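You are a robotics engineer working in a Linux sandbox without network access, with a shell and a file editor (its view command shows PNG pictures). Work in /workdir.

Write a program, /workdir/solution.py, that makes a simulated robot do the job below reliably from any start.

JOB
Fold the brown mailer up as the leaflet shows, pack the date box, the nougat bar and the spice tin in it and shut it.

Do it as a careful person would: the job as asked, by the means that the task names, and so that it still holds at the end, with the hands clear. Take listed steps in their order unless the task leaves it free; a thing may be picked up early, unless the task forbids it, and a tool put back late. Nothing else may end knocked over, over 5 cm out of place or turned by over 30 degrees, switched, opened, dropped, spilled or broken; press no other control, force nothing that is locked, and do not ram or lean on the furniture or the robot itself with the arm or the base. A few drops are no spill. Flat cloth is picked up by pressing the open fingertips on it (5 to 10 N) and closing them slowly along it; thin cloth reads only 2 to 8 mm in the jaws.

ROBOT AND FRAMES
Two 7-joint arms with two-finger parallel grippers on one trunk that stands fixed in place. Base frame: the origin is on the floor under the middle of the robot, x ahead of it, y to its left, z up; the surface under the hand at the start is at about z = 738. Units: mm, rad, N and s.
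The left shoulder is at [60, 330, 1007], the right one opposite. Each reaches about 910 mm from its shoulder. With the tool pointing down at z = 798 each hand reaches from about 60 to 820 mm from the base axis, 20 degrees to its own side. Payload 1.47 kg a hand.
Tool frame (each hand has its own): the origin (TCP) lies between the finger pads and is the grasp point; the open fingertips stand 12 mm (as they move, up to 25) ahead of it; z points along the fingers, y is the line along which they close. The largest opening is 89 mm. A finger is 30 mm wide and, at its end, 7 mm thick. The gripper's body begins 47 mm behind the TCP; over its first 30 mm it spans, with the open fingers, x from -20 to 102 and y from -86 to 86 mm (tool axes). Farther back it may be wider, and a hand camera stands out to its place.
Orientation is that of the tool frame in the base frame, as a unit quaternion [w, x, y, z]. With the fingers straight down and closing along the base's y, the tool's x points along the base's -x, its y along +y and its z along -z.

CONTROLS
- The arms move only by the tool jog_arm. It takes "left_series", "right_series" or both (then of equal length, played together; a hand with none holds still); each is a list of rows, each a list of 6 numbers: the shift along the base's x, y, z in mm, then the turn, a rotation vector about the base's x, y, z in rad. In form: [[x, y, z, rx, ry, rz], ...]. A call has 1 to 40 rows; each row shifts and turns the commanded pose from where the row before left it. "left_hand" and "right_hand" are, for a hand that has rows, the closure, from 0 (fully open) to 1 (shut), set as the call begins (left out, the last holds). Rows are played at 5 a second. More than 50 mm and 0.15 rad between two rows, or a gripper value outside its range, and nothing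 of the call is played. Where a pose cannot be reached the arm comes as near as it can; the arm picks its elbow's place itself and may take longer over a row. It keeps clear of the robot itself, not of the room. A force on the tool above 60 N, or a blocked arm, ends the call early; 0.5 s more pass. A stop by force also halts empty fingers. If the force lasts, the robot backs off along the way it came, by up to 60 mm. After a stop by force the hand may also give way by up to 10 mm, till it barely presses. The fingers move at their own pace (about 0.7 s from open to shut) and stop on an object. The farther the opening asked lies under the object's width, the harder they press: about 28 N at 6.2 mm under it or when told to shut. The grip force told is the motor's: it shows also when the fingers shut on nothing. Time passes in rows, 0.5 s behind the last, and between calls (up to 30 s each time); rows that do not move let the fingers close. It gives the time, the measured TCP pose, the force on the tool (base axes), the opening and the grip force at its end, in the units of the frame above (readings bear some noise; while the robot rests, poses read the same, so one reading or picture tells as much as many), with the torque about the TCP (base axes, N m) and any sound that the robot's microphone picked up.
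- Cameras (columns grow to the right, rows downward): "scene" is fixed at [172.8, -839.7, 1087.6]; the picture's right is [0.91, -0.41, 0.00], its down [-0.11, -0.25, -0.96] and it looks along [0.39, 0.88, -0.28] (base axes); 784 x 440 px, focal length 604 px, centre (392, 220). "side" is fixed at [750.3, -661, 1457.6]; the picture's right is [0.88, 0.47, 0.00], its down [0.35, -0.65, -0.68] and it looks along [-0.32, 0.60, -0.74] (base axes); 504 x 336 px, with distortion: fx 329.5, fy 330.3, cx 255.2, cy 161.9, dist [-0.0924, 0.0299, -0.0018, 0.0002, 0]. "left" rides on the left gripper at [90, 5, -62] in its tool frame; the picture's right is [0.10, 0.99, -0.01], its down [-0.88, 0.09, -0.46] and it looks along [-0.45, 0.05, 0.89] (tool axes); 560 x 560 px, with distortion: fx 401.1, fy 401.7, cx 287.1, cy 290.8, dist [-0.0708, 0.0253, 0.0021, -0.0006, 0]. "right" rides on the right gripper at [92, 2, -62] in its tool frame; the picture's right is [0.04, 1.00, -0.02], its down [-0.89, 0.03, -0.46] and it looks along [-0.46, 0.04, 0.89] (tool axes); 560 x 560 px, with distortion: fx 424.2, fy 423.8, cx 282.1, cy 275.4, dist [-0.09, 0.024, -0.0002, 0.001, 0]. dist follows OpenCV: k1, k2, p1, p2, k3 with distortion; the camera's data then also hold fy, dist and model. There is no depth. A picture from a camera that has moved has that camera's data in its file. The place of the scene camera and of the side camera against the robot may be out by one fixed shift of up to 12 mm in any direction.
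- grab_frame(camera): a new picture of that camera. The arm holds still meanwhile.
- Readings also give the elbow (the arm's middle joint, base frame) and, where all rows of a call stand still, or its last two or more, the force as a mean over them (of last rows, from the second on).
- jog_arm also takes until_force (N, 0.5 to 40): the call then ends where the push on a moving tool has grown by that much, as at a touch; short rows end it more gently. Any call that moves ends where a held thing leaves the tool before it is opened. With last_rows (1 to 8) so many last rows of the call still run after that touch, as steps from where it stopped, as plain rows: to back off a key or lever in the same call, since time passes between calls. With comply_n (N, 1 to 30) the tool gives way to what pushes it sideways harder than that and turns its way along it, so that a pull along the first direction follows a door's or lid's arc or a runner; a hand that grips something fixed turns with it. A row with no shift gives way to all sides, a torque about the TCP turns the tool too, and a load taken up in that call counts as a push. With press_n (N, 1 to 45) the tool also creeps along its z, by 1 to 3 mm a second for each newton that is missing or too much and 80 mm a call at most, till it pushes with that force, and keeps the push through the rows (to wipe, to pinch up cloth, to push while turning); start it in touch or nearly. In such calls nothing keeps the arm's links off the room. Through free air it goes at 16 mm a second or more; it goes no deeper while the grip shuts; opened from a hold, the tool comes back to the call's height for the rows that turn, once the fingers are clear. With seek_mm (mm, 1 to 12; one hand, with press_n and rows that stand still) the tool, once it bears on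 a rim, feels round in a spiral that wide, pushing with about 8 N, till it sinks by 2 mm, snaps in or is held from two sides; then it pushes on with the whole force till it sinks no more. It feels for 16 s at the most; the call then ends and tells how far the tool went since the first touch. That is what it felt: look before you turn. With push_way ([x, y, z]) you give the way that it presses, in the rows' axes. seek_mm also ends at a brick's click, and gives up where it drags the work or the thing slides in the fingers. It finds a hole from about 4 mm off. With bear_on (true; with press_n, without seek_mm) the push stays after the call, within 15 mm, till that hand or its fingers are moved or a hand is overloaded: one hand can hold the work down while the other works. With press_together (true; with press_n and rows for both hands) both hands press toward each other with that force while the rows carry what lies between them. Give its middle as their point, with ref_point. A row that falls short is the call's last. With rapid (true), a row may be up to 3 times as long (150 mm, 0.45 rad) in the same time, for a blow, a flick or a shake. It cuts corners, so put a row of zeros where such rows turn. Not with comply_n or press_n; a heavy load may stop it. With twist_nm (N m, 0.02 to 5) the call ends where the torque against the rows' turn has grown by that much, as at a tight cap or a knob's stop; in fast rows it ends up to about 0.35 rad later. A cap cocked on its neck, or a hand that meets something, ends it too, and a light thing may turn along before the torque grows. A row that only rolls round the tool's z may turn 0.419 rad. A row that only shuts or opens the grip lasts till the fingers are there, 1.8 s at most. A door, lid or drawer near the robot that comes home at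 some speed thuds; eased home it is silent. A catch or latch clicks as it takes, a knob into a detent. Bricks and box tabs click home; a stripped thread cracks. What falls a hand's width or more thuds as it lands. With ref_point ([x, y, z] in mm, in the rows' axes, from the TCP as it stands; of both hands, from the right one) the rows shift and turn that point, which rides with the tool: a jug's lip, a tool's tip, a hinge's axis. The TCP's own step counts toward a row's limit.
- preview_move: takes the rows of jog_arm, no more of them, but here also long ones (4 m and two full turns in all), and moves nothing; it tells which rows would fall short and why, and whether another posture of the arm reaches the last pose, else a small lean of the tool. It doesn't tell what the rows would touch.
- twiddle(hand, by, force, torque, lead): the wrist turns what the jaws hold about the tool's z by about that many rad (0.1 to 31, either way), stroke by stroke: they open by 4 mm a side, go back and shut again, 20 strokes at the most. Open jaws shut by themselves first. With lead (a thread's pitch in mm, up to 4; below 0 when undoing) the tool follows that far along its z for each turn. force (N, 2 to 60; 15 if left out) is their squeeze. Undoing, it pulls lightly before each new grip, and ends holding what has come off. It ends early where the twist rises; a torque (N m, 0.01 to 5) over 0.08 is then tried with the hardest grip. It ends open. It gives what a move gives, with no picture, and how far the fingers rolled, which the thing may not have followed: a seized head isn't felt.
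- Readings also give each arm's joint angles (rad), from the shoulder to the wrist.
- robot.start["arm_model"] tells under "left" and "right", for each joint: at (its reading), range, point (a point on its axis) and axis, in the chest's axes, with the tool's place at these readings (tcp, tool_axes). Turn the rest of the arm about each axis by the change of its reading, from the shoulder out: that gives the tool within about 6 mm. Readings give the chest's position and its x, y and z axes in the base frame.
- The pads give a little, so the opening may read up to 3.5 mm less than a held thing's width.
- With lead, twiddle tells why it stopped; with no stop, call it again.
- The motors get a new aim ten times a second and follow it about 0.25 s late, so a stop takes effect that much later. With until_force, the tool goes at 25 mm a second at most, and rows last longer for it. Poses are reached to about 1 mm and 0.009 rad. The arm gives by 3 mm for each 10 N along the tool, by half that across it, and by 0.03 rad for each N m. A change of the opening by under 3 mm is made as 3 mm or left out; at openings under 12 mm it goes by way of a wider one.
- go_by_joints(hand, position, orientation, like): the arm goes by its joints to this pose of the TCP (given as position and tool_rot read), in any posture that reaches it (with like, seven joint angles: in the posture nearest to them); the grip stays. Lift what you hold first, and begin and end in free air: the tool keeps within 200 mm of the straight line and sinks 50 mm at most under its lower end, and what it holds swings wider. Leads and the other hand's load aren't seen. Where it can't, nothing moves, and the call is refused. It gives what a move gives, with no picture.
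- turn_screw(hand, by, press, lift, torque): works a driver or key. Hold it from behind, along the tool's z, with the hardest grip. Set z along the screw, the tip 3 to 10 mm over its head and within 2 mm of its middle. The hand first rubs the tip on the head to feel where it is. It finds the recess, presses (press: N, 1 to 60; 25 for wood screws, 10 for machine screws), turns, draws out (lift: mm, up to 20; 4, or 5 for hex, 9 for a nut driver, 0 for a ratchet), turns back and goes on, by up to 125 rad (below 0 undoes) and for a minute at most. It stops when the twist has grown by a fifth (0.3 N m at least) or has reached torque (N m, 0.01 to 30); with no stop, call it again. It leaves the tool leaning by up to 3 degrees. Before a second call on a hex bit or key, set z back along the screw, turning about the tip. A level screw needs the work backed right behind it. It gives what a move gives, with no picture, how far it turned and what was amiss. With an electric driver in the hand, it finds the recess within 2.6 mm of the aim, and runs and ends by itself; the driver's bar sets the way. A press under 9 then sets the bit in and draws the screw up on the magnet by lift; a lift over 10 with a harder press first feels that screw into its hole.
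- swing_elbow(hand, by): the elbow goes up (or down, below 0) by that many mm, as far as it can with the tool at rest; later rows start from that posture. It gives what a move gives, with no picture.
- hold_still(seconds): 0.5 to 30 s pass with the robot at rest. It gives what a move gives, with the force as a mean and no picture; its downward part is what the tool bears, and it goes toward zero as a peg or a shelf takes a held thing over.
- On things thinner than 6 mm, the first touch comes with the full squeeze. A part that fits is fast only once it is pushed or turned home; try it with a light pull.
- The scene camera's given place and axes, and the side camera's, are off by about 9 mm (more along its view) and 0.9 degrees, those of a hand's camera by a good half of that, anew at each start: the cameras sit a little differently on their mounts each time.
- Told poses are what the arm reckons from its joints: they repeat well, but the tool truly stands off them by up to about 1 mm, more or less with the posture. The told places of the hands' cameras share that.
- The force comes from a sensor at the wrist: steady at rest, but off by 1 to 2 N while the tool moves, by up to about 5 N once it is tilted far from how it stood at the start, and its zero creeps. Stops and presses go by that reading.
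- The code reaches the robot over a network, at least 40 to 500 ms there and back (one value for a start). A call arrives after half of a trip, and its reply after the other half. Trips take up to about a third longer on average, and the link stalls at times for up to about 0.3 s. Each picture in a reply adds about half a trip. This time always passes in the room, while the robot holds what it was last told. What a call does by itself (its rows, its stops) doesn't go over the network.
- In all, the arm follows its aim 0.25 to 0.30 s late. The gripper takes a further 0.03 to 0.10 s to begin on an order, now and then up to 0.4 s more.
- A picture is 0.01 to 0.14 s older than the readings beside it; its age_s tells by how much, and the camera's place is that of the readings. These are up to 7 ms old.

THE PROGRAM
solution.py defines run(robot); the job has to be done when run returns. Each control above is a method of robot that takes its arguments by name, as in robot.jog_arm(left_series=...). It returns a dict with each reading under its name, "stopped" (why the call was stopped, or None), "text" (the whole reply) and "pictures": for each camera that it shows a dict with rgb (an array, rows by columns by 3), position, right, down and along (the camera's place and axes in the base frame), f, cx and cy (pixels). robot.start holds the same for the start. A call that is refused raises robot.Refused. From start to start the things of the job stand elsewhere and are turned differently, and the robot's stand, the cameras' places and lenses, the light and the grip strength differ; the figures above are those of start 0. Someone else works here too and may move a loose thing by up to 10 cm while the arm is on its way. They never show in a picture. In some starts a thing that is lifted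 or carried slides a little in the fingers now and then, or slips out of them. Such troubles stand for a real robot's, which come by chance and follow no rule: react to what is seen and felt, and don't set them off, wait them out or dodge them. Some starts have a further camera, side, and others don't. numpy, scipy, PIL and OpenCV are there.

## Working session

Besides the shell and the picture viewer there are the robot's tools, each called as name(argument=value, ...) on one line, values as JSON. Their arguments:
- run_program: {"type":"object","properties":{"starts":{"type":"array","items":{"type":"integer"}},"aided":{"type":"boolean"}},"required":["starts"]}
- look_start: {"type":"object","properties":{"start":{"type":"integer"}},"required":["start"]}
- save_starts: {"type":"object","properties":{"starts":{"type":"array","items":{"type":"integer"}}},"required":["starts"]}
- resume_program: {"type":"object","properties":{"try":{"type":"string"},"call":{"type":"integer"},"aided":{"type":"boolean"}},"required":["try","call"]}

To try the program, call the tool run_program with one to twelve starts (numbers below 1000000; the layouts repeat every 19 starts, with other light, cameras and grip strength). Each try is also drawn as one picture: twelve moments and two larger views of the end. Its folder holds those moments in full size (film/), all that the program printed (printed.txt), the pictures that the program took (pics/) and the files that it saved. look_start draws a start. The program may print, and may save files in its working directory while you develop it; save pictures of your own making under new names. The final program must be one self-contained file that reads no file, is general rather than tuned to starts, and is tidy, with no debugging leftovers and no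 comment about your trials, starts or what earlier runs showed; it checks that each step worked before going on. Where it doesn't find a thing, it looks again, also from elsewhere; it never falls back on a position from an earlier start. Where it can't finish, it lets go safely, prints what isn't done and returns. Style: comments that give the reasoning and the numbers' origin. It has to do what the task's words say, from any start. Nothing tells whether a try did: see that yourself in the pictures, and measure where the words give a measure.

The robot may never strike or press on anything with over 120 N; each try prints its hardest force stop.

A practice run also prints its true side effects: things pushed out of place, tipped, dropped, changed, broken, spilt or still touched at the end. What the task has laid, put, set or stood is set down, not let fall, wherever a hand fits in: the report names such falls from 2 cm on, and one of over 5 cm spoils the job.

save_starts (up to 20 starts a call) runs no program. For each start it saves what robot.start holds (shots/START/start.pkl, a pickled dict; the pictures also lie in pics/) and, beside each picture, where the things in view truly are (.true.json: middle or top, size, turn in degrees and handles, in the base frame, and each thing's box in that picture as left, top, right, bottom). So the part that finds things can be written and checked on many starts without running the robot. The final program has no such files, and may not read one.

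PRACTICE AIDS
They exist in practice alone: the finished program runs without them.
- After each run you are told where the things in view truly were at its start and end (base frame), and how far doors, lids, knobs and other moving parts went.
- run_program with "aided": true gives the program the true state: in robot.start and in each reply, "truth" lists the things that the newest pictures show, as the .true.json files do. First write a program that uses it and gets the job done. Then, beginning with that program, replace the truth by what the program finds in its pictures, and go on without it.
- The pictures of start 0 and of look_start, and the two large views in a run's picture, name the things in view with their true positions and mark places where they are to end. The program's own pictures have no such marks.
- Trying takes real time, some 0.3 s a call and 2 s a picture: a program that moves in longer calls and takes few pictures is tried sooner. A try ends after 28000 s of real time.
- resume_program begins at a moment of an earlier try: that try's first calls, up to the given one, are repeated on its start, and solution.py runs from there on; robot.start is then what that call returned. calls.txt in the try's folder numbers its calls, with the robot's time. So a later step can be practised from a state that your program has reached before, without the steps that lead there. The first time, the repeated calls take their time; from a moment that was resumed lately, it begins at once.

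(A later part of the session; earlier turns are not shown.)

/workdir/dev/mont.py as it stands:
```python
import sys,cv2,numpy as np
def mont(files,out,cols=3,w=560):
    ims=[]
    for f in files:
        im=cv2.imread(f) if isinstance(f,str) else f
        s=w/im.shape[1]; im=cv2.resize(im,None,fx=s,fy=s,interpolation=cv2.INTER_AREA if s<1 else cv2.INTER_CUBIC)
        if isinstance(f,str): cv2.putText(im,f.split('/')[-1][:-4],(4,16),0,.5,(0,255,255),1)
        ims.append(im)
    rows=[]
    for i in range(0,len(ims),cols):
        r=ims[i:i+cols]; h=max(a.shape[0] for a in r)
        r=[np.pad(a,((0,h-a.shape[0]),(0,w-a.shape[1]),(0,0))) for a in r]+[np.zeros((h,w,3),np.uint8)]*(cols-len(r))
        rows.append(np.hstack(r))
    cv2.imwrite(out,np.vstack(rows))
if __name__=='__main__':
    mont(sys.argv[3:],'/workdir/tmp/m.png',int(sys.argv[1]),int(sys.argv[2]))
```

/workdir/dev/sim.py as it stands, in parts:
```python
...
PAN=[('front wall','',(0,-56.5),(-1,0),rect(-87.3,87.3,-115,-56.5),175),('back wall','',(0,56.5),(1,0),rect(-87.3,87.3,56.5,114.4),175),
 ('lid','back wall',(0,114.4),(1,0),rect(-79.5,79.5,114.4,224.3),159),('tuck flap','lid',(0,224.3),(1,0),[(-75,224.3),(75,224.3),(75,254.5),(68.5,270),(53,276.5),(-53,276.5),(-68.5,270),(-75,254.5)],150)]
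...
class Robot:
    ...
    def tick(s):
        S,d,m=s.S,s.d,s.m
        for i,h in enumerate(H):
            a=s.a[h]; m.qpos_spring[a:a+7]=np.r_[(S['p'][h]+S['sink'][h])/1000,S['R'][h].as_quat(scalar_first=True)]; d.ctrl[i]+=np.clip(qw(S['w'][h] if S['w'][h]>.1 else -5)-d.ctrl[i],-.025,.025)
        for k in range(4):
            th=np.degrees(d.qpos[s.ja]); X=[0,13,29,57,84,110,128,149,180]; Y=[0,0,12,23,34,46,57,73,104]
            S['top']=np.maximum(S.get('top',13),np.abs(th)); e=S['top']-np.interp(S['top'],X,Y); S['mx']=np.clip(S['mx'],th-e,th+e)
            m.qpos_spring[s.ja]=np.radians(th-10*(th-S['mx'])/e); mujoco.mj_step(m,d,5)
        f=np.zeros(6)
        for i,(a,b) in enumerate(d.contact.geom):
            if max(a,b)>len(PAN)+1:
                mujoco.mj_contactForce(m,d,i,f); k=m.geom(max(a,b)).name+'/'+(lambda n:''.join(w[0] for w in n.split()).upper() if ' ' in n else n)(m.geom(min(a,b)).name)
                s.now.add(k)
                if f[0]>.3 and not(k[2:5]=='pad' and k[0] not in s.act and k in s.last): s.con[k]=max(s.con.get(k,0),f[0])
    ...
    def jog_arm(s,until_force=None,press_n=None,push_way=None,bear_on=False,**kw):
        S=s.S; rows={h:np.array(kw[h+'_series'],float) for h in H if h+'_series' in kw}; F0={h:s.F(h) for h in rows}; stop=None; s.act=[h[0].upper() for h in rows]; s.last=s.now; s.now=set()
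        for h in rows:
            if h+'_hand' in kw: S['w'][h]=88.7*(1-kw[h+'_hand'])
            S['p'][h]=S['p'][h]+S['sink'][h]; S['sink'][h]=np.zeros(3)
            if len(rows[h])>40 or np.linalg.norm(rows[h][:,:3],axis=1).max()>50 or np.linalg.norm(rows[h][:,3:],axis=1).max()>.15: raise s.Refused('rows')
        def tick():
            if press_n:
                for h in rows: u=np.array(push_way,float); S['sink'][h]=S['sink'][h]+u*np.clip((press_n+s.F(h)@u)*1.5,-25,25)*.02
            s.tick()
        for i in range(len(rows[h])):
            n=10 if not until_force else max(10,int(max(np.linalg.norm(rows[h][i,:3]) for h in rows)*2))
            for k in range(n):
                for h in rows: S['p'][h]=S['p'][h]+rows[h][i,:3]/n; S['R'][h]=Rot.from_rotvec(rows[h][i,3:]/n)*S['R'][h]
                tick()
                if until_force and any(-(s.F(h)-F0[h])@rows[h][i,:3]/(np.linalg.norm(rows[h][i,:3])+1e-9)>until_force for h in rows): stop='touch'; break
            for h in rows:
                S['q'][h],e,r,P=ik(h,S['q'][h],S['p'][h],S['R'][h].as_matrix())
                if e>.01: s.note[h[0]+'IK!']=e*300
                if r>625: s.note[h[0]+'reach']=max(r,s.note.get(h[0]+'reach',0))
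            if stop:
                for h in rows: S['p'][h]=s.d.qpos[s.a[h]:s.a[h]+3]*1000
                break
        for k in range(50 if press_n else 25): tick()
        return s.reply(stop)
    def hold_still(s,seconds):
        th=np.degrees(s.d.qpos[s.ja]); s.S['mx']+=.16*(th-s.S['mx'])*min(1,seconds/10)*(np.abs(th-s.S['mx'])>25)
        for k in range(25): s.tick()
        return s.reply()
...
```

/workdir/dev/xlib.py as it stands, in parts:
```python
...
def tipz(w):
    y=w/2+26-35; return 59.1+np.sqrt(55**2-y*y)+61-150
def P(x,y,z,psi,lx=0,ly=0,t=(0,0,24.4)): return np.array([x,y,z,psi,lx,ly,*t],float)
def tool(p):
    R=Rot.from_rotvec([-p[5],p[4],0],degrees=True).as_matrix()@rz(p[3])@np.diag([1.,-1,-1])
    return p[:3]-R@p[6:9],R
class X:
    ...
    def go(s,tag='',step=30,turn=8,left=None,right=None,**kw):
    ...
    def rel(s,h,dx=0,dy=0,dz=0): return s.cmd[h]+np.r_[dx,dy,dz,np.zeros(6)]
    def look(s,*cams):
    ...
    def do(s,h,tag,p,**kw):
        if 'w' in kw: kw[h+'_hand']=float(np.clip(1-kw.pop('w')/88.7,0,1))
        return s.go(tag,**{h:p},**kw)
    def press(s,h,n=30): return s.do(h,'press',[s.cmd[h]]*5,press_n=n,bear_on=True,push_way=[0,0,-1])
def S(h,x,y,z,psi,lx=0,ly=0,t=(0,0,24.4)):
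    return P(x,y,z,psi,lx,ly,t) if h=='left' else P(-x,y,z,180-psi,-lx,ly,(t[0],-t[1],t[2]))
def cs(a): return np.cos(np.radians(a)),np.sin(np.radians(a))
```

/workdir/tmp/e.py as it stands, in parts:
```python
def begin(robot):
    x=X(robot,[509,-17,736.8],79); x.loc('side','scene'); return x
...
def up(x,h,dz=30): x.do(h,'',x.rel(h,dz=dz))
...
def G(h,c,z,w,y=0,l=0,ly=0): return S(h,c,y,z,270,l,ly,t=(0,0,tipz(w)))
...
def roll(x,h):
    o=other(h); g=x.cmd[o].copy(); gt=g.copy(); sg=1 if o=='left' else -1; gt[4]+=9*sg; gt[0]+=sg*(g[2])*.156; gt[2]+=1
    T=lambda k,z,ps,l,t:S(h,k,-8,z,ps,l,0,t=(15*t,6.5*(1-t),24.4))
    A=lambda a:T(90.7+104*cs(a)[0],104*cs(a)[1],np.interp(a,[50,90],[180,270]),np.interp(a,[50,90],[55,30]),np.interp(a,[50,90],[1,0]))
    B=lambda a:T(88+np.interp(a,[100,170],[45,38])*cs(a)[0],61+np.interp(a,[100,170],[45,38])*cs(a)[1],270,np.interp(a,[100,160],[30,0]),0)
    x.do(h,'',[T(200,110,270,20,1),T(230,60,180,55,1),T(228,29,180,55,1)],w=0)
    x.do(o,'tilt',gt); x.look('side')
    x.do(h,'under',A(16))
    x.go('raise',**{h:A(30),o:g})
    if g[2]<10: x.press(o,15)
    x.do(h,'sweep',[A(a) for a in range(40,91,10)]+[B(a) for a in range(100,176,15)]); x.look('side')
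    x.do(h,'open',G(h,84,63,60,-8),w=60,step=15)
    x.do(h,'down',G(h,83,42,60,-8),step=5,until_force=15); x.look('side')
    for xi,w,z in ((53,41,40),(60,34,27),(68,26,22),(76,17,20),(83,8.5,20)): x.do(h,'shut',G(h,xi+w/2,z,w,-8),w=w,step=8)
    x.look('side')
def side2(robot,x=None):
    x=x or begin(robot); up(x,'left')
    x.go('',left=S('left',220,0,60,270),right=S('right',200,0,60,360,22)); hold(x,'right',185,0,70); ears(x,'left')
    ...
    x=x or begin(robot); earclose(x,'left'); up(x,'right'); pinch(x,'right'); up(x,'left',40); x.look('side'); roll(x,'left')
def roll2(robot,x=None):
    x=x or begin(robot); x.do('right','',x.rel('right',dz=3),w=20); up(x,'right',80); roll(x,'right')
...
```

```bash
cd /workdir && cat runs/021_start3/log.txt | cut -c1-190 && cat runs/021_start3/calls.txt | tail -60 | cut -c1-100 && ls runs/021_start3 runs/021_start3/pics
```

```text
   angles LBE=80 LFE=80 LIW=-0 LLW=0 LOW=1 LWT=-0 RBE=0 RFE=-0 RIW=0 ROW=0 RWT=-0 [([510.0, -18.0, 739.0], 78.0, 0)]
   frame [509.7 -17.7 736.8] 78.2 3
 t141 L[167.0 -0.2 7.2]F[0.2 0.2 0.1]w80.0 R[-169.8 57.5 29.5]F[0.4 -0.3 0.5]w0.0 stopped in row 1 (left hand): the held thing left the tool; the commanded pose is now the measured one
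 t142 L[166.9 -1.7 25.0]F[0.1 0.3 0.3]w80.0 
 t147 L[220.0 0.7 60.1]F[0.2 0.0 0.5]w80.0 R[-199.8 1.0 59.9]F[0.1 0.2 -0.1]w0.0 
 t149 R[-184.7 0.7 6.3]F[0.1 -0.2 0.0]w69.5 
press t150 R[-183.6 -0.3 -0.8]F[-3.4 6.8 32.3]w78.5 
 t153 L[130.1 -112.1 21.7]F[0.2 0.4 0.6]w0.0 
ear t159 L[56.9 -24.2 12.4]F[0.4 0.7 0.8]w0.0 
back t171 L[169.1 -56.3 29.4]F[0.2 -0.3 -0.2]w0.0 
   angles LBE=80 LFE=80 LIW=0 LLW=0 LOW=-0 LWT=-0 RBE=0 RFE=90 RIW=0 ROW=0 RWT=-0 [([510.0, -18.0, 739.0], 78.0, 0)]
 t175 L[128.3 113.1 21.1]F[-0.1 0.1 0.2]w0.0 
ear t182 L[57.3 25.0 12.9]F[1.1 -0.3 0.9]w0.0 
back t195 L[169.4 55.8 30.2]F[-0.1 -0.2 0.4]w0.0 
   angles LBE=80 LFE=80 LIW=0 LOW=-0 LWT=-0 RBE=90 RFE=90 RIW=0 RLW=0 ROW=0 RWT=-0 [([510.0, -18.0, 739.0], 78.0, 0)]
 t201 L[86.7 0.0 79.9]F[0.4 0.4 0.0]w55.7 
catch t203 L[86.7 -0.4 59.1]F[0.3 -0.5 2.0]w55.7 
draw t204 L[86.8 -0.3 56.1]F[0.5 0.2 5.0]w43.5 
draw t206 L[86.4 -0.8 53.0]F[0.9 -0.1 5.1]w32.5 
draw t207 L[86.2 -0.7 49.7]F[0.7 0.1 5.3]w22.0 
draw t209 L[86.2 -0.0 46.5]F[0.5 0.2 6.0]w11.2 
   angles BW=89 LBE=80 LFE=80 LIW=0 LOW=-0 LWT=-0 RBE=91 RFE=91 RLW=0 ROW=0 RWT=-0 [([510.0, -18.0, 739.0], 78.0, 0)]
 t211 L[86.3 -0.1 46.7]F[0.3 0.5 3.1]w11.2 R[-184.6 0.8 15.7]F[-0.2 -0.0 0.3]w69.5 stopped in row 1 (right hand): the held thing left the tool; the commanded pose is now the measured one
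 t212 R[-185.4 0.3 37.6]F[0.0 0.0 -0.1]w69.5 
 t217 R[-87.7 0.1 4.8]F[-0.7 -0.5 -0.3]w39.5 
pinch t219 R[-87.7 0.2 5.3]F[0.2 -0.5 -0.1]w3.2 
 t220 L[86.1 -0.1 86.2]F[0.4 -0.2 0.4]w12.0 
   angles BW=88 FW=86 LBE=90 LFE=90 LIW=0 LOW=0 LWT=-0 L=-1 RBE=90 RFE=90 RLW=0 [([510.0, -18.0, 739.0], 78.0, 0)]
 t228 L[228.2 -8.9 29.5]F[0.0 -0.2 0.7]w0.0 
tilt t229 R[-88.6 0.4 6.6]F[0.0 -0.5 0.6]w2.9 
   angles BW=88 FW=86 LBE=90 LFE=90 LIW=0 LLW=0 LOW=8 LWT=1 L=-1 RIW=0 RWT=-0 [([509.0, -19.0, 753.0], 78.0, 8)]
under t231 L[191.3 -7.3 29.5]F[0.4 -0.2 0.7]w0.0 
raise t233 L[180.2 -7.8 50.9]F[0.4 0.1 -1.1]w0.0 R[-87.5 -0.6 6.0]F[-0.2 -1.0 0.1]w2.9 
press t234 R[-85.7 -0.4 4.2]F[-3.3 2.4 15.0]w3.2 
sweep t240 L[49.4 -8.7 65.0]F[0.0 0.0 2.2]w0.0 
   angles LBE=91 LFE=92 LOW=0 LWT=1 L=-1 RBE=90 RFE=90 RIW=11 RLW=0 ROW=88 RWT=77 [([511.0, -17.0, 738.0], 78.0, 0)]
open t242 L[83.0 -7.4 63.8]F[-0.1 1.7 2.1]w60.0 
down t244 L[82.0 -8.0 42.7]F[0.2 2.1 3.7]w60.4 
   angles LBE=91 LFE=92 LIW=0 LOW=0 LWT=1 RBE=90 RFE=90 RIW=37 RLW=0 ROW=85 RWT=85 [([511.0, -17.0, 738.0], 78.0, 0)]
shut t246 L[73.2 -8.2 39.9]F[0.3 0.1 1.8]w41.6 
shut t247 L[75.6 -8.1 27.3]F[-1.5 0.2 1.4]w34.8 R[-85.6 -0.7 3.9]F[-2.3 2.5 14.2]w3.2 stopped in row 2 (left hand): the held thing left the tool; the commanded pose is now the measured one
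shut t249 L[76.9 -8.0 26.7]F[-2.2 -0.3 0.9]w35.1 
shut t250 L[81.1 -8.3 23.1]F[-1.3 -0.2 3.1]w26.4 
shut t252 L[82.1 -8.5 22.3]F[-3.7 1.5 5.1]w22.4 
shut t253 L[82.3 -8.5 22.6]F[-6.4 -0.9 3.8]w22.0 
   angles FW=88 LBE=91 LFE=92 LOW=0 LWT=1 RBE=90 RFE=89 RIW=65 RLW=0 ROW=89 RWT=96 [([511.0, -17.0, 738.0], 78.0, 0)]
 t255 R[-85.1 -0.7 4.2]F[0.1 0.7 9.8]w19.9 
 t257 R[-87.6 0.4 80.1]F[-0.1 -0.1 0.0]w19.9 
 t262 R[-228.0 -8.5 28.3]F[0.2 -0.3 0.5]w0.0 
tilt t264 L[91.1 -8.9 23.3]F[-0.9 -1.2 2.7]w14.8 
   angles BW=84 FW=84 LIW=0 LWT=1 L=-1 RBE=89 RFE=89 RIW=98 RLW=0 ROW=89 RWT=74 [([512.0, -12.0, 739.0], 78.0, 0)]
under t266 R[-190.6 -7.9 28.6]F[-0.1 -0.1 0.2]w0.0 
raise t267 L[89.7 -9.0 22.4]F[2.5 0.8 6.0]w14.8 R[-181.0 -8.3 51.6]F[0.0 -0.2 0.3]w0.0 
sweep t273 R[-50.5 -7.9 63.8]F[-0.4 -0.2 -0.1]w0.0 
   angles FW=82 LBE=80 LFE=80 LLW=0 LOW=0 L=-1 RBE=90 RFE=90 RIW=104 ROW=90 RWT=70 [([512.0, -15.0, 738.0], 79.0, 0)]
open t275 R[-84.3 -8.2 62.7]F[-0.1 -0.1 0.0]w60.0 
down t277 R[-83.8 -8.0 41.7]F[-0.3 -0.2 0.2]w60.0 
   angles FW=82 LBE=80 LFE=80 LLW=0 LOW=0 LWT=1 RBE=90 RFE=90 RIW=107 ROW=90 RWT=70 [([511.0, -15.0, 738.0], 79.0, 0)]
shut t279 R[-74.4 -7.6 39.9]F[-0.2 -0.4 0.0]w41.2 
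shut t280 R[-77.7 -8.2 26.6]F[-0.0 -0.4 0.0]w34.0 
shut t281 R[-81.6 -8.5 22.6]F[-0.6 -2.0 2.0]w26.4 
shut t282 R[-84.2 -8.5 20.2]F[-0.7 -2.8 1.9]w17.7 
shut t284 R[-87.2 -8.8 20.1]F[-0.4 -2.7 1.6]w9.1 
   angles LBE=83 LFE=85 LLW=0 LOW=0 LWT=1 RBE=90 RFE=90 RIW=108 RLW=0 ROW=90 RWT=70 [([510.0, -16.0, 738.0], 78.0, 0)]
rel t287 L[88.8 -8.1 21.1]F[0.3 -0.3 0.6]w26.4 R[-87.3 -8.2 19.6]F[-0.2 -0.2 0.1]w27.2 
 t289 L[128.3 -119.9 168.1]F[-0.1 -0.1 0.2]w26.4 R[-130.4 -119.9 169.2]F[-0.4 -0.5 -0.2]w27.2 
   angles FW=82 LFE=80 LLW=0 LOW=0 LWT=1 RBE=90 RFE=90 RIW=108 RLW=0 ROW=90 RWT=70 TF=1 [([510.0, -16.0, 738.0], 78.0, 0)]
59 174.9 s jog_arm
60 181.6 s jog_arm
61 190.5 s hold_still
62 195.3 s jog_arm
63 195.7 s grab_frame
64 200.9 s jog_arm
65 202.6 s jog_arm
66 204.3 s jog_arm
67 205.9 s jog_arm
68 207.4 s jog_arm
69 209.0 s jog_arm
70 209.3 s grab_frame
71 211.3 s jog_arm
72 212.4 s jog_arm
73 217.3 s jog_arm
74 219.0 s jog_arm
75 220.3 s jog_arm
76 220.7 s grab_frame
77 228.2 s jog_arm
78 229.4 s jog_arm
79 229.9 s grab_frame
80 231.4 s jog_arm
81 232.7 s jog_arm
82 234.5 s jog_arm
83 240.2 s jog_arm
84 240.6 s grab_frame
85 242.0 s jog_arm
86 244.0 s jog_arm
87 244.4 s grab_frame
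88 245.9 s jog_arm
89 247.4 s jog_arm
90 248.6 s jog_arm
91 250.3 s jog_arm
92 251.9 s jog_arm
93 253.0 s jog_arm
94 253.4 s grab_frame
95 255.1 s jog_arm
96 256.6 s jog_arm
97 262.2 s jog_arm
98 263.9 s jog_arm
99 264.4 s grab_frame
100 265.8 s jog_arm
101 267.0 s jog_arm
102 273.2 s jog_arm
103 273.6 s grab_frame
104 275.0 s jog_arm
105 276.9 s jog_arm
106 277.2 s grab_frame
107 278.7 s jog_arm
108 280.0 s jog_arm
109 281.0 s jog_arm
110 282.1 s jog_arm
111 283.7 s jog_arm
112 284.1 s grab_frame
113 286.6 s jog_arm
114 288.9 s jog_arm
115 289.2 s grab_frame
116 289.8 s grab_frame
117 290.3 s grab_frame
118 290.9 s grab_frame
runs/021_start3:
calls.txt
film
film.png
log.txt
pics
printed.txt
solution.py

runs/021_start3/pics:
062_side.json
062_side.png
063_side.json
063_side.png
064_scene.json
064_scene.png
077_side.json
077_side.png
084_side.json
084_side.png
092_side.json
092_side.png
099_side.json
099_side.png
103_side.json
103_side.png
108_side.json
108_side.png
112_side.json
112_side.png
119_side.json
119_side.png
125_side.json
125_side.png
130_side.json
130_side.png
133_side.json
133_side.png
139_side.json
139_side.png
143_side.json
143_side.png
144_scene.json
144_scene.png
145_left.json
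145_left.png
146_right.json
146_right.png
```

```bash
cd /workdir && python dev/mont.py 2 640 runs/021_start3/pics/14[3-6]*.png
```

```text
(no output)
```

View /workdir/tmp/m.png

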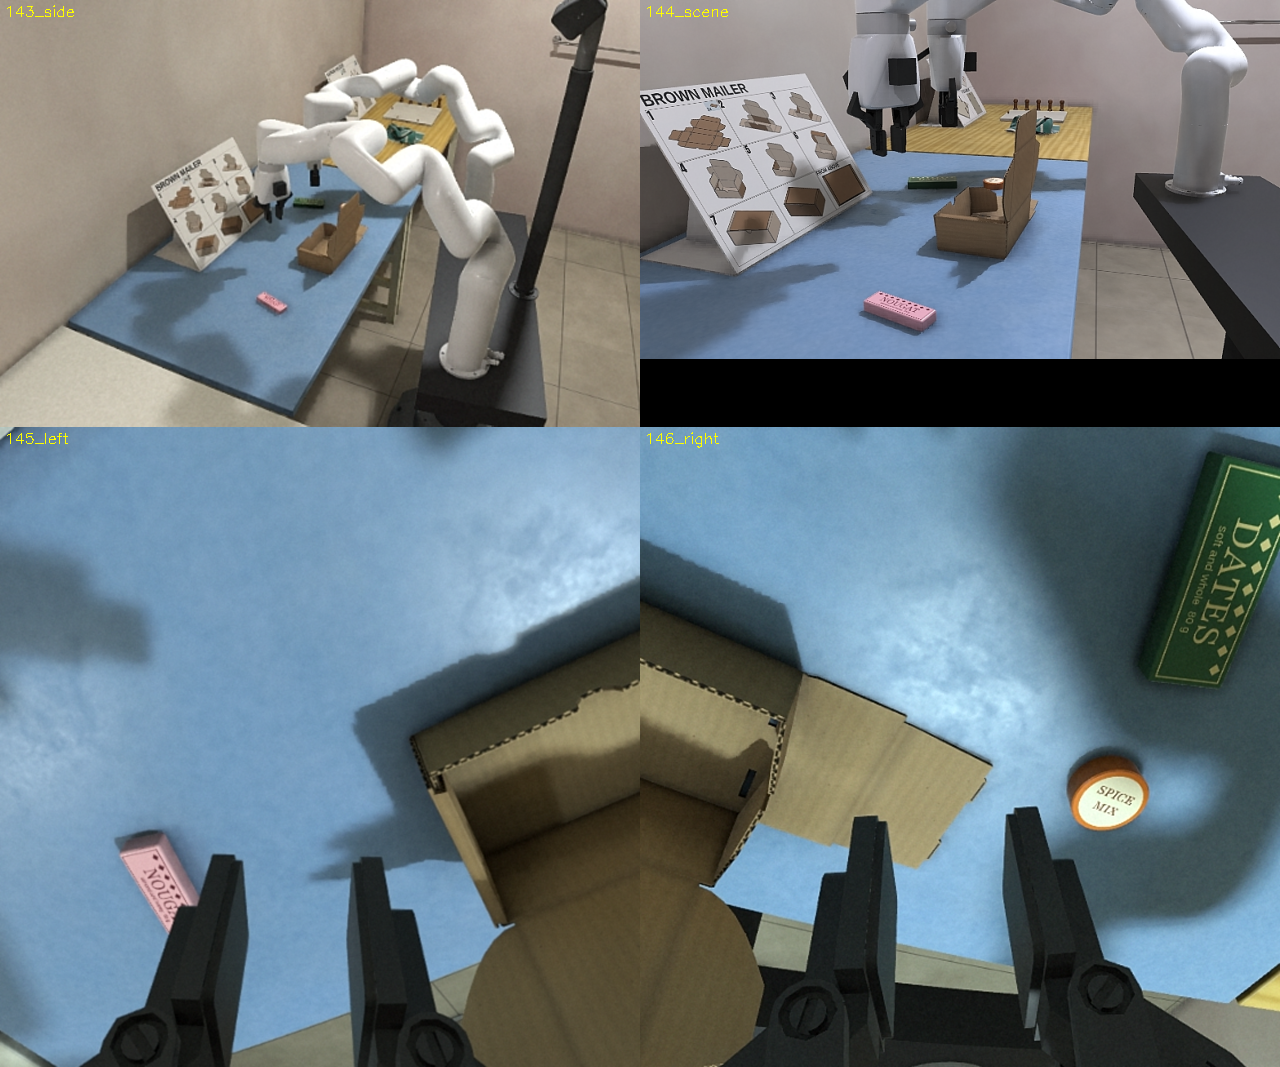

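View /workdir/tmp/leaf.png

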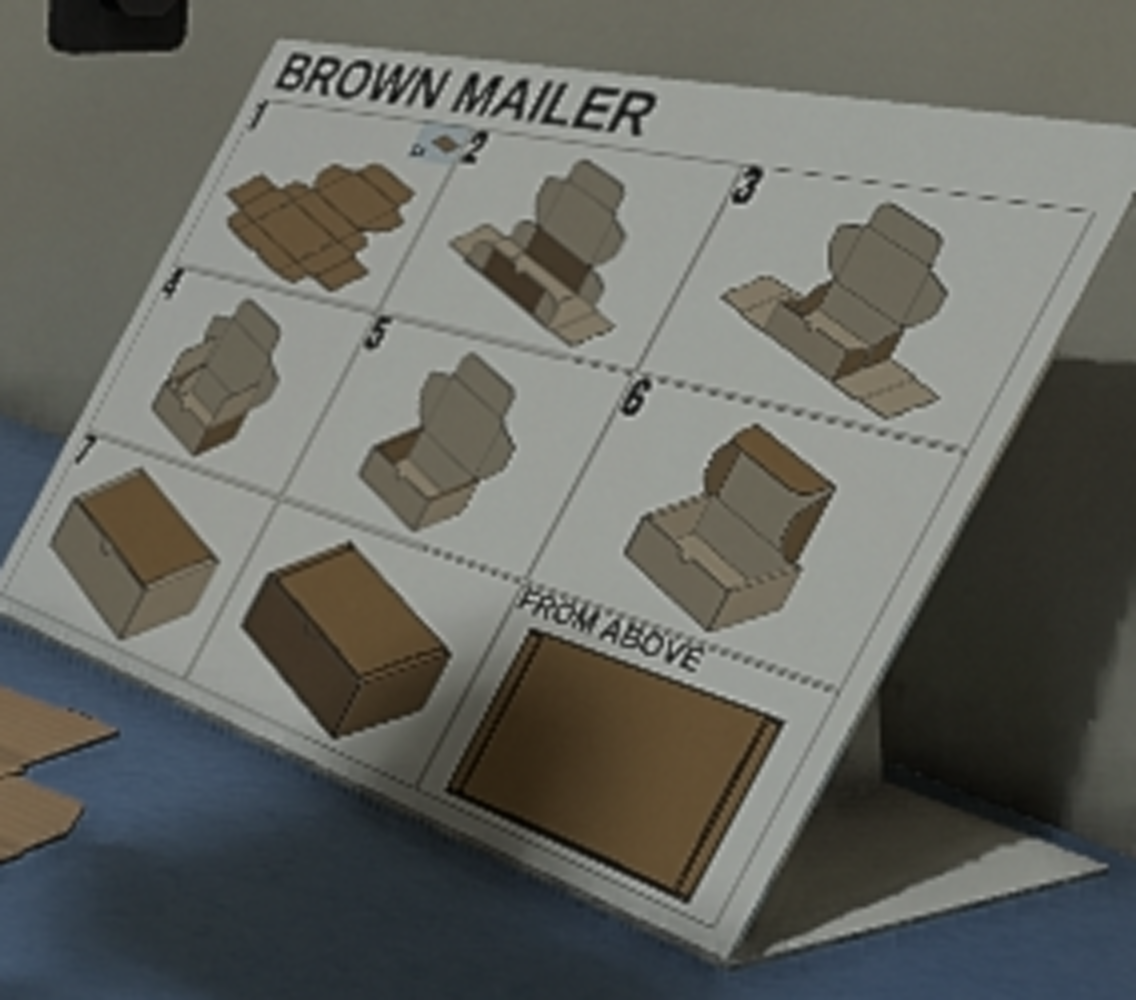

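```bash
cd /workdir && python - <<'E'
s=open('tmp/e.py').read()
a=s.index("    for xi,w,z in ((53,41,40)"); b=s.index("def side2")
s=s[:a]+'''    finish(x,h)
def finish(x,h):
    for xi,w,z in ((50,44,36),(58,36,20),(61,33,8)): x.do(h,'shut',G(h,xi+w/2,z,w,-4),w=w,step=8)
    x.look('side')
    x.do(h,'shut',[G(h,c,8,20,-4) for c in (80,83,85,86,87.3,87.3)],w=0); x.look('side')
    for k in range(3):
        if x.r[h+'_gripper_width']<11: break
        x.do(h,'wig',[G(h,87.3,9,20,-4,6),G(h,87.3,9,20,-4,6),G(h,87.3,8,20,-4)]); x.look('side')
    x.do(h,'rel',[G(h,87.3,8,20,-4)]*2,w=24); x.look('side')
    x.do(h,'',G(h,87.3,72,20,-4)); x.do(h,'',[G(h,86,72,0,-4),G(h,86,67,0,-4)],w=0)
    x.do(h,'top',G(h,86,52,0,-4),step=2,until_force=18); x.look('side')
    x.do(h,'',G(h,87.3,72,0,-4)); x.look('side')
'''+s[b:]
a=s.index("def roll2")
s=s[:a]+'''def grab(x,h,z=9):
    x.do(h,'',[G(h,87.3,72,30,-4)]*2+[G(h,87.3,z,9,-4)],w=30); x.do(h,'grab',[x.cmd[h]]*2,w=0)
def roll2(robot,x=None):
    x=x or begin(robot); grab(x,'left'); x.do('right','',x.rel('right',dz=3),w=20); up(x,'right',80); roll(x,'right')
def run(robot):
    x=begin(robot); finish(x,'left'); roll2(robot,x)
    x.go('rel',left=[x.cmd['left']]*2,left_hand=.7)
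    x.go('',left=[x.rel('left',dz=70),S('left',130,-120,170,240)],right=[x.rel('right',dz=20),S('right',130,-120,170,240)]); x.look('side','scene')
'''
open('tmp/e.py','w').write(s)
E
cat dev/xlib.py tmp/e.py > solution.py
```

```text
(no output)
```

resume_program(try="021_start3", call=86, aided=true)

```text
start 3: the program ran to its end; ended at 320 s after 53 calls; force stops 0; side effects: none; picture: runs/022_start3/film.png
truly, at the start (base frame, mm): brown mailer middle [509.0, -17.0, 738.0], turned 79.0 degrees; date box middle [660.0, -304.0, 746.0], turned -171.0 degrees; brown mailer inside top [505.0, -17.0, 740.0], turned 79.0 degrees; nougat bar middle [598.0, 266.0, 745.0], turned 155.0 degrees; spice tin middle [515.0, -311.0, 746.0], turned -100.0 degrees; brown mailer right back ear middle [449.0, 109.0, 738.0], turned to 0.0 degrees (shut 90.0, open 0.0); brown mailer left inner wall middle [473.0, -198.0, 738.0], turned to 0.0 degrees (shut 90.0, open 0.0); brown mailer right outer wall middle [533.0, 100.0, 738.0], turned to -0.0 degrees (shut 90.0, open 0.0); brown mailer left wall top middle [479.0, -167.0, 738.0], turned to 0.0 degrees (shut 90.0, open 0.0); brown mailer right lid wing middle [362.0, 115.0, 738.0], turned to 0.0 degrees (shut 90.0, open 0.0); brown mailer right wall top middle [539.0, 132.0, 738.0], turned to 0.0 degrees (shut 90.0, open 0.0); brown mailer back wall middle [425.0, 0.0, 738.0], turned to -0.0 degrees (shut 90.0, open 0.0); brown mailer right inner wall middle [545.0, 163.0, 738.0], turned to 0.0 degrees (shut 90.0, open 0.0); brown mailer left outer wall middle [485.0, -135.0, 738.0], turned to -0.0 degrees (shut 90.0, open 0.0); brown mailer lid middle [343.0, 16.0, 738.0], turned to -0.0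 degrees (shut 90.0, open 0.0); brown mailer left back ear middle [404.0, -111.0, 738.0], turned to 0.0 degrees (shut 90.0, open 0.0)
truly, at the end (base frame, mm): brown mailer middle [513.0, -18.0, 738.0], turned 78.0 degrees; date box middle [660.0, -304.0, 746.0], turned -171.0 degrees; brown mailer inside top [509.0, -18.0, 740.0], turned 78.0 degrees; nougat bar middle [598.0, 266.0, 745.0], turned 155.0 degrees; spice tin middle [515.0, -311.0, 746.0], turned -100.0 degrees; brown mailer right wall top middle [532.0, 67.0, 797.0], turned to 86.9 degrees (shut 90.0, open 0.0); brown mailer right front ear middle [563.0, 60.0, 767.0], turned to 89.5 degrees (shut 90.0, open 0.0); brown mailer left wall top middle [494.0, -104.0, 796.0], turned to 92.7 degrees (shut 90.0, open 0.0); brown mailer left front ear middle [526.0, -111.0, 767.0], turned to 89.5 degrees (shut 90.0, open 0.0); brown mailer right lid wing middle [476.0, 93.0, 852.0], turned to 0.1 degrees (shut 90.0, open 0.0); brown mailer right outer wall middle [532.0, 70.0, 768.0], turned to 89.5 degrees (shut 90.0, open 0.0); brown mailer right inner wall middle [531.0, 64.0, 768.0], turned to 92.4 degrees (shut 90.0, open 0.0); brown mailer left lid wing middle [433.0, -104.0, 852.0], turned to 0.0 degrees (shut 90.0, open 0.0); brown mailer left outer wall middle [494.0, -107.0, 768.0], turned to 89.5 degrees (shut 90.0, open 0.0); brown mailer left inner wall middle [495.0, -100.0, 768.0], turned to 86.6 degrees (shut 90.0, open 0.0); brown mailer front wall middle [569.0, -31.0, 767.0], turned to 88.9 degrees (shut 90.0, open 0.0)
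truly, parts that move: brown mailer right back ear turns from 90 (shut) to 0 (open) degrees: 0 at the start, 0 to 152.7 on the way, 89.5 at the end; brown mailer left inner wall turns from 90 (shut) to 0 (open) degrees: 0 at the start, 0 to 104.7 on the way, 86.6 at the end; brown mailer right outer wall turns from 90 (shut) to 0 (open) degrees: -0 at the start, -0 to 90.4 on the way, 89.5 at the end; brown mailer left wall top turns from 90 (shut) to 0 (open) degrees: 0 at the start, -0.3 to 98.2 on the way, 92.7 at the end; brown mailer right lid wing turns from 90 (shut) to 0 (open) degrees: 0 at the start, 0 to 0.1 on the way, 0.1 at the end; brown mailer right wall top turns from 90 (shut) to 0 (open) degrees: 0 at the start, -0.4 to 98.7 on the way, 86.9 at the end; brown mailer back wall turns from 90 (shut) to 0 (open) degrees: -0 at the start, -0 to 90.2 on the way, 88.1 at the end; brown mailer right inner wall turns from 90 (shut) to 0 (open) degrees: 0 at the start, 0 to 108.6 on the way, 92.4 at the end
```

```bash
cd /workdir && dev/lg
```

```text
17:08
runs/022_start3
   angles FW=88 LBE=91 LFE=92 LWT=1 RBE=90 RFE=90 RIW=37 ROW=85 RWT=85 [([511.0, -17.0, 738.0], 78.0, 0)]
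   frame [510.7 -17.1 736.8] 78.2 4
shut t246 L[72.2 -4.0 35.4]F[0.2 -0.7 1.9]w44.5 
shut t248 L[76.2 -4.4 20.0]F[-1.1 -1.5 2.2]w35.9 
shut t249 L[78.1 -4.3 7.4]F[-0.9 0.1 2.1]w33.2 
   angles BW=90 FW=88 LBE=91 LFE=92 LWT=1 RBE=90 RFE=90 RIW=59 ROW=90 RWT=98 [([511.0, -17.0, 738.0], 78.0, 0)]
shut t252 L[85.4 -4.5 8.3]F[-1.9 0.5 2.8]w14.1 
   angles FW=88 LBE=91 LFE=92 LWT=1 RBE=90 RFE=90 RIW=109 ROW=90 RWT=72 [([511.0, -17.0, 738.0], 78.0, 0)]
wig t254 L[88.0 -4.7 7.8]F[-1.3 0.2 3.3]w9.1 
   angles BW=90 FW=88 LBE=91 LFE=92 LWT=1 RBE=90 RFE=90 RIW=103 ROW=90 RWT=77 [([511.0, -17.0, 738.0], 78.0, 0)]
rel t256 L[88.0 -4.4 7.0]F[0.3 0.1 0.3]w24.3 
   angles BW=90 FW=88 LBE=91 LFE=92 LWT=1 RBE=90 RFE=90 RIW=101 ROW=90 RWT=78 [([511.0, -17.0, 738.0], 78.0, 0)]
top t262 L[85.3 -4.2 61.6]F[0.3 0.5 2.0] heard: click, click | : touch
   angles FW=88 LBE=91 LFE=92 LWT=1 RBE=90 RFE=90 RIW=93 ROW=90 RWT=86 [([511.0, -17.0, 738.0], 78.0, 0)]
   angles FW=88 LBE=91 LFE=92 LWT=1 RBE=90 RFE=90 RIW=93 ROW=90 RWT=86 [([511.0, -17.0, 738.0], 78.0, 0)]
grab t268 L[88.3 -3.7 8.5]F[2.6 0.2 0.6]w9.1 
tilt t278 L[89.5 -3.7 9.2]F[0.7 0.0 1.3]w9.1 
   angles BW=90 FW=88 LWT=1 L=-1 RBE=90 RFE=90 RIW=94 ROW=90 RWT=87 [([511.0, -15.0, 753.0], 78.0, 9)]
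under t280 R[-191.0 -7.7 27.7]F[0.1 -0.1 0.5] 
raise t281 L[88.2 -4.7 8.8]F[0.6 -0.4 1.9]w9.1 R[-180.8 -8.1 50.9]F[-0.3 0.3 -0.7] 
press t283 L[87.7 -5.2 8.4]F[3.3 3.6 15.4]w9.1 
sweep t289 R[-50.0 -7.4 64.7]F[0.3 -1.4 2.2] 
   angles LBE=89 LFE=89 LIW=11 LOW=88 LWT=77 L=-1 RBE=90 RFE=90 RIW=93 ROW=90 RWT=87 [([513.0, -18.0, 738.0], 78.0, 0)]
open t291 R[-84.1 -7.6 62.4]F[0.3 -1.2 1.6]w60.0 
down t293 R[-81.8 -7.7 43.2]F[0.9 0.3 4.7]w60.8 
   angles FW=87 LBE=89 LFE=89 LIW=53 LOW=82 LWT=70 RBE=90 RFE=90 RIW=93 ROW=90 RWT=87 [([513.0, -18.0, 738.0], 78.0, 0)]
shut t295 R[-73.1 -4.3 35.2]F[-0.4 -0.6 1.1]w44.5 
shut t296 R[-75.7 -3.4 20.4]F[-0.7 -1.6 2.6]w34.8 
shut t298 R[-76.2 -3.0 8.0]F[0.9 1.1 1.2]w32.9 
   angles BW=88 FW=87 LBE=90 LFE=90 LIW=57 LOW=90 LWT=98 RBE=90 RFE=90 RIW=93 ROW=90 RWT=87 [([513.0, -18.0, 738.0], 78.0, 0)]
shut t301 R[-83.8 -3.6 9.1]F[4.1 -1.0 1.0]w18.8 
   angles BW=88 FW=87 LBE=89 LFE=89 LIW=97 LOW=89 LWT=74 RBE=90 RFE=90 RIW=93 ROW=90 RWT=87 [([513.0, -18.0, 739.0], 78.0, 0)]
wig t303 R[-88.5 -3.7 8.0]F[-3.2 -1.9 0.8]w9.7 
   angles FW=87 LBE=90 LFE=90 LIW=105 LOW=90 LWT=76 RBE=90 RFE=90 RIW=93 ROW=90 RWT=87 [([513.0, -19.0, 739.0], 78.0, 0)]
rel t305 R[-86.2 -3.8 8.0]F[-0.4 -0.3 0.0]w24.3 
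   angles BW=88 FW=87 LBE=90 LFE=90 LIW=102 LOW=90 LWT=77 RBE=90 RFE=90 RIW=93 ROW=90 RWT=87 [([513.0, -19.0, 739.0], 78.0, 0)]
top t311 R[-84.0 -3.1 60.9]F[-0.2 0.5 1.8] heard: click, click | : touch
   angles FW=89 LBE=90 LFE=90 LIW=87 LOW=90 LWT=93 RBE=90 RFE=90 RIW=93 ROW=90 RWT=87 [([513.0, -18.0, 738.0], 78.0, 0)]
   angles FW=89 LBE=90 LFE=90 LIW=87 LOW=90 LWT=93 RBE=90 RFE=90 RIW=93 ROW=90 RWT=87 [([513.0, -18.0, 739.0], 78.0, 0)]
rel t316 L[87.3 -5.8 0.9]F[0.7 -1.5 6.3]w27.6 
   angles FW=89 LFE=90 LIW=87 LOW=90 LWT=93 RBE=90 RFE=90 RIW=92 ROW=90 RWT=87 [([513.0, -18.0, 738.0], 78.0, 0)]
```

```bash
cd /workdir
tail -8 runs/022_start3/calls.txt
python - <<'E'
s=open('/workdir/dev/sim.py').read()
s=s.replace("m.qpos_spring[s.ja]=np.radians(th-10*(th-S['mx'])/e); mujoco","m.qpos_spring[s.ja]=np.radians(th-10*(th-S['mx'])/e)\n            for o in (7,13):\n                if th[o:o+3].sum()>262: m.qpos_spring[s.ja[o:o+3]]=np.pi/2; m.jnt_stiffness[[m.joint(p[0]).id for p in PAN[o:o+3]]]=12\n            mujoco")
s=s.replace("if r>625:","if P[5][2]-TZ<110: s.note[h[0]+'low!']=P[5][2]-TZ\n                if r>625:")
open('/workdir/dev/sim.py','w').write(s)
s=open('/workdir/tmp/e.py').read()
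s=s[:s.index('def run(robot)')]+'''
def FR(h,p,R,t,ref):
    u=-R[:,2]; n=np.hypot(u[0],u[1]); l=np.degrees(np.arctan2(n,u[2]))*u[:2]/max(n,1e-9)
    Q=Rot.from_rotvec([-l[1],l[0],0],degrees=True).as_matrix().T@R; psi=np.degrees(np.arctan2(Q[1,0],Q[0,0]))
    return S(h,*p,ref+(psi-ref+180)%360-180,*l,t)
def wallhold(x,h):
    x.do(h,'',[G(h,130,130,30,-60),G(h,87.3,80,30,-25),G(h,87.3,22,9,-25)],w=30); x.do(h,'grab',[x.cmd[h]]*2,w=0); x.press(h,20)
def wallfree(x,h):
    x.do(h,'',G(h,87.3,22,9,-25)); x.do(h,'',[x.cmd[h]]*2,w=30); x.do(h,'',[G(h,87.3,80,30,-25),G(h,200,130,30,-40)])
def wing(x,h,top=160):
    W=lambda k,n,w=64:S(h,79.5+k,56.5-n,120,180,75,0,t=(-15,-w/2,tipz(w)))
    x.do(h,'',[W(110,0),W(80,-16),W(36,-16)],w=64)
    x.do(h,'wing',[W(36,-6),W(36,6),W(32,18),W(24,28)],step=6); x.look('side')
    x.do(h,'wing',[W(12,33),W(0,33),W(-15,30),W(-30,26)],step=6); x.look('side')
    w=3.2+30*np.tan(np.radians(180-top))
    x.do(h,'sq',[W(-30,26,36)]*2,w=36); x.do(h,'sq',[W(-30,w-1.5,w)]*2,w=w); x.r=x.robot.hold_still(seconds=8); x.look('side')
    x.do(h,'',[W(-30,26,36)]*2,w=36); x.do(h,'',[W(-15,30,36),W(10,30,36)],step=10); x.do(h,'',W(80,30,36)); x.look('side')
def tuck(x,h):
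    R0=tool(P(0,0,0,180,45,0))[1]
    def T(l,a,d=0):
        R=Rot.from_euler('x',l+a,degrees=True).as_matrix(); c,s=cs(l)
        return FR(h,np.array([0,56.5-110*s,59.4+110*c])+R@[32+d,0,24+d],R@R0,(0,0,24.4),220)
    x.do(h,'',[S(h,190,30,200,180,60),T(0,0,50),T(0,0)],w=40); x.do(h,'pinch',[T(0,0)]*2,w=0)
    x.do(h,'tf',[T(-45*f,115*f) for f in np.linspace(.1,1,10)]); x.r=x.robot.hold_still(seconds=8); x.look('side')
    x.do(h,'back',[T(-45+20*f,115-45*f) for f in np.linspace(.2,1,5)]); x.do(h,'',[x.cmd[h]]*2,w=30); x.do(h,'',T(-25,70,50)); x.look('side')
def lid1(robot,x=None):
    x=x or begin(robot); wallhold(x,'left'); wing(x,'right'); x.do('right','',S('right',200,-40,140,240,20)); wallhold(x,'right'); wallfree(x,'left'); wing(x,'left')
def lid2(robot,x=None):
    x=x or begin(robot); tuck(x,'left'); wallfree(x,'right'); x.look('side','scene')
def pre(robot):
    x=begin(robot); x.go('rel',left=[x.cmd['left']]*2,right=[x.cmd['right']]*2,left_hand=.7,right_hand=.7)
    x.go('',left=[x.rel('left',dz=60),S('left',130,-120,170,240)],right=[x.rel('right',dz=60),S('right',130,-120,170,240)])
def run(robot):
    x=begin(robot); lid1(robot,x); lid2(robot,x)
'''
open('/workdir/tmp/e.py','w').write(s)
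E
dev/ls pre --load s4 --save s5 | tail -3; dev/ls lid1 lid2 --load s5 --save s6 --view=-60,35 | sed -E 's/ (BW|FW|.BE|.FE|.IW|.OW|.WT)=[0-9]+//g'
```

```text
132 311.1 s jog_arm
133 311.4 s grab_frame
134 313.4 s jog_arm
135 313.8 s grab_frame
136 315.5 s jog_arm
137 318.3 s jog_arm
138 318.7 s grab_frame
139 319.2 s grab_frame
   frame [505.  -16.3 736.8] 77.4 5
rel t183 L[87.4 -7.0 20.5]w26.6 R[-87.4 -6.9 20.5]w26.6

   angles [([505.0, -16.0, 738.0], 77, 0)]
   frame [504.9 -15.8 736.8] 77.3 5
grab t189 L[87.3 -25.0 22.0]w9.5  L-pad/ROW:14 L+pad/RIW:14
press t191 L[87.4 -24.9 21.9]F[0.1 0.2 20.0]w9.5  L-pad/ROW:14 L+pad/RIW:14
 t195 R[-124.0 72.7 122.6]F[-13.0 0.9 6.4]w64.5  R+pad/LLW:15
wing t198 R[-105.5 27.8 121.0]F[-3.0 -1.0 2.4]w64.2  R+pad/LLW:14
   angles LLW=64 [([504.0, -12.0, 738.0], 76, 0)]
wing t201 R[-50.4 29.8 120.2]F[-1.4 -1.0 0.5]w64.1  R+pad/LLW:4
   angles LLW=127 L=-4 [([504.0, -14.0, 738.0], 77, 0)]
sq t202 R[-49.7 30.5 120.3]F[-0.3 0.1 0.9]w36.4  R+pad/LLW:5 R-pad/lid:5
sq t202 R[-50.2 44.8 120.5]F[-1.2 1.4 1.3]w14.6  R-pad/lid:6 R+pad/LLW:4
   angles LLW=163 L=4 [([504.0, -15.0, 738.0], 77, 0)]
 t204 R[-50.0 30.4 120.1]F[-0.8 -0.2 0.3]w36.2  R-pad/lid:2 R+pad/LLW:2
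 t205 R[-89.5 26.5 120.0]w36.0  R-pad/lid:2 R+pad/LLW:2
   angles LLW=109 [([504.0, -15.0, 738.0], 77, 0)]
 t213 R[-86.3 -31.7 30.9]F[1.1 -13.6 24.7]w30.0  Rbox/LLW:37 Lbox/TF:1
grab t214 R[-88.7 -31.4 30.8]F[-2.5 -13.1 24.6]w9.4  Lbox/TF:3 Rbox/LLW:30 R+pad/LOW:22 R-pad/FW:7 R-pad/LIW:25
press t216 R[-88.5 -31.2 31.3]F[-2.2 -12.5 20.1]w9.4  R-pad/FW:6 Lbox/TF:1 Rbox/LLW:29 R+pad/LOW:21 R-pad/LIW:30
 t216 L[86.7 -20.6 20.6]F[-0.9 7.1 16.4]w9.3  Rbox/LLW:28 L-pad/ROW:28 L+pad/RIW:28
 t217 L[87.3 -25.0 14.8]w30.0  Rbox/LLW:25 L-pad/ROW:27 L+pad/RIW:28
 t219 L[200.0 -40.0 130.0]w30.0  Rbox/LLW:24
 t225 L[115.5 72.6 120.0]F[0.0 0.1 0.0]w64.0  Rbox/LLW:23 L-fing/RLW:5
wing t227 L[104.6 30.0 120.0]F[1.8 2.5 0.0]w63.9  Rbox/LLW:24 L-fing/RLW:3 L-pad/RLW:4
   angles LLW=111 L=19 RLW=57 [([491.0, -13.0, 739.0], 76, 0)]
wing t230 L[50.6 29.5 120.4]F[1.7 -1.6 0.9]w64.2  L-pad/RLW:5 Rbox/LLW:22
   angles LLW=109 L=18 RLW=143 [([488.0, -12.0, 738.0], 78, 0)]
sq t231 L[50.3 29.5 120.2]F[1.2 -1.6 0.5]w36.2  L-pad/RLW:3 Rbox/LLW:22
sq t232 L[49.7 46.4 120.4]F[0.3 3.8 1.2]w15.0  L-pad/RLW:4 Rbox/LLW:22 L+pad/lid:10
   angles LLW=109 L=19 RLW=171 [([490.0, -13.0, 738.0], 77, 0)]
 t233 L[49.9 29.8 120.2]F[0.6 -1.0 0.5]w36.1  L+pad/lid:3 L-pad/RLW:2 Rbox/LLW:22
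 t235 L[89.5 26.5 120.0]w36.0  L-pad/RLW:2 Rbox/LLW:22 L+pad/lid:5
 t236 L[159.5 26.5 120.0]w36.0  Rbox/LLW:21
   angles LLW=108 L=19 RLW=117 [([489.0, -11.0, 738.0], 77, 0)]
   angles LLW=108 L=19 RLW=117 [([489.0, -11.0, 738.0], 77, 0)]
   frame [488.7 -11.3 736.8] 77.3 5
 t239 L[32.4 57.4 193.7]F[0.6 1.5 1.0]w39.9  Rbox/LLW:22 L-fing/TF:4
pinch t240 L[32.0 56.5 193.4]  L-fing/TF:1 Rbox/LLW:21
tf t244 L[37.6 110.2 146.6]F[9.1 -2.1 4.2]  Rbox/LLW:22 L-knuckle/TF:19 L-knuckle/lid:27 L-root/lid:69 L-knuckle/RLW:14
   angles LLW=110 L=19 RLW=117 [([479.0, -16.0, 738.0], 81, 0)]
back t246 L[33.7 86.2 175.8]F[2.8 0.3 -0.9]  L-knuckle/RLW:8 Rbox/LLW:24 L-knuckle/lid:8 L-knuckle/TF:3
 t247 L[36.7 88.6 178.1]F[7.8 4.7 6.3]w29.3  L-knuckle/TF:4 Rbox/LLW:24 L-root/TF:11
 t248 L[82.0 50.7 211.4]w30.0  L-root/TF:9 Rbox/LLW:23 L-fing/TF:2
   angles LLW=106 L=19 RLW=116 TF=2 [([486.0, -14.0, 738.0], 78, 0)]
 t249 R[-88.2 -28.3 31.8]F[-0.9 -10.5 49.6]w9.4  R-pad/FW:12 Rbox/LLW:45 R+pad/LOW:27 R-pad/LIW:26
 t250 R[-85.9 -25.6 30.9]F[2.5 -6.6 47.1]w29.8  R-pad/FW:18 Rbox/LLW:48 R+pad/LOW:27 R-pad/LIW:27
 t252 R[-200.4 -39.7 122.0]w30.0  R-pad/FW:11 Rbox/LLW:44 R-pad/LIW:1
   angles LLW=101 L=7 RLW=116 TF=2 [([468.0, -3.0, 738.0], 83, 0)]
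```

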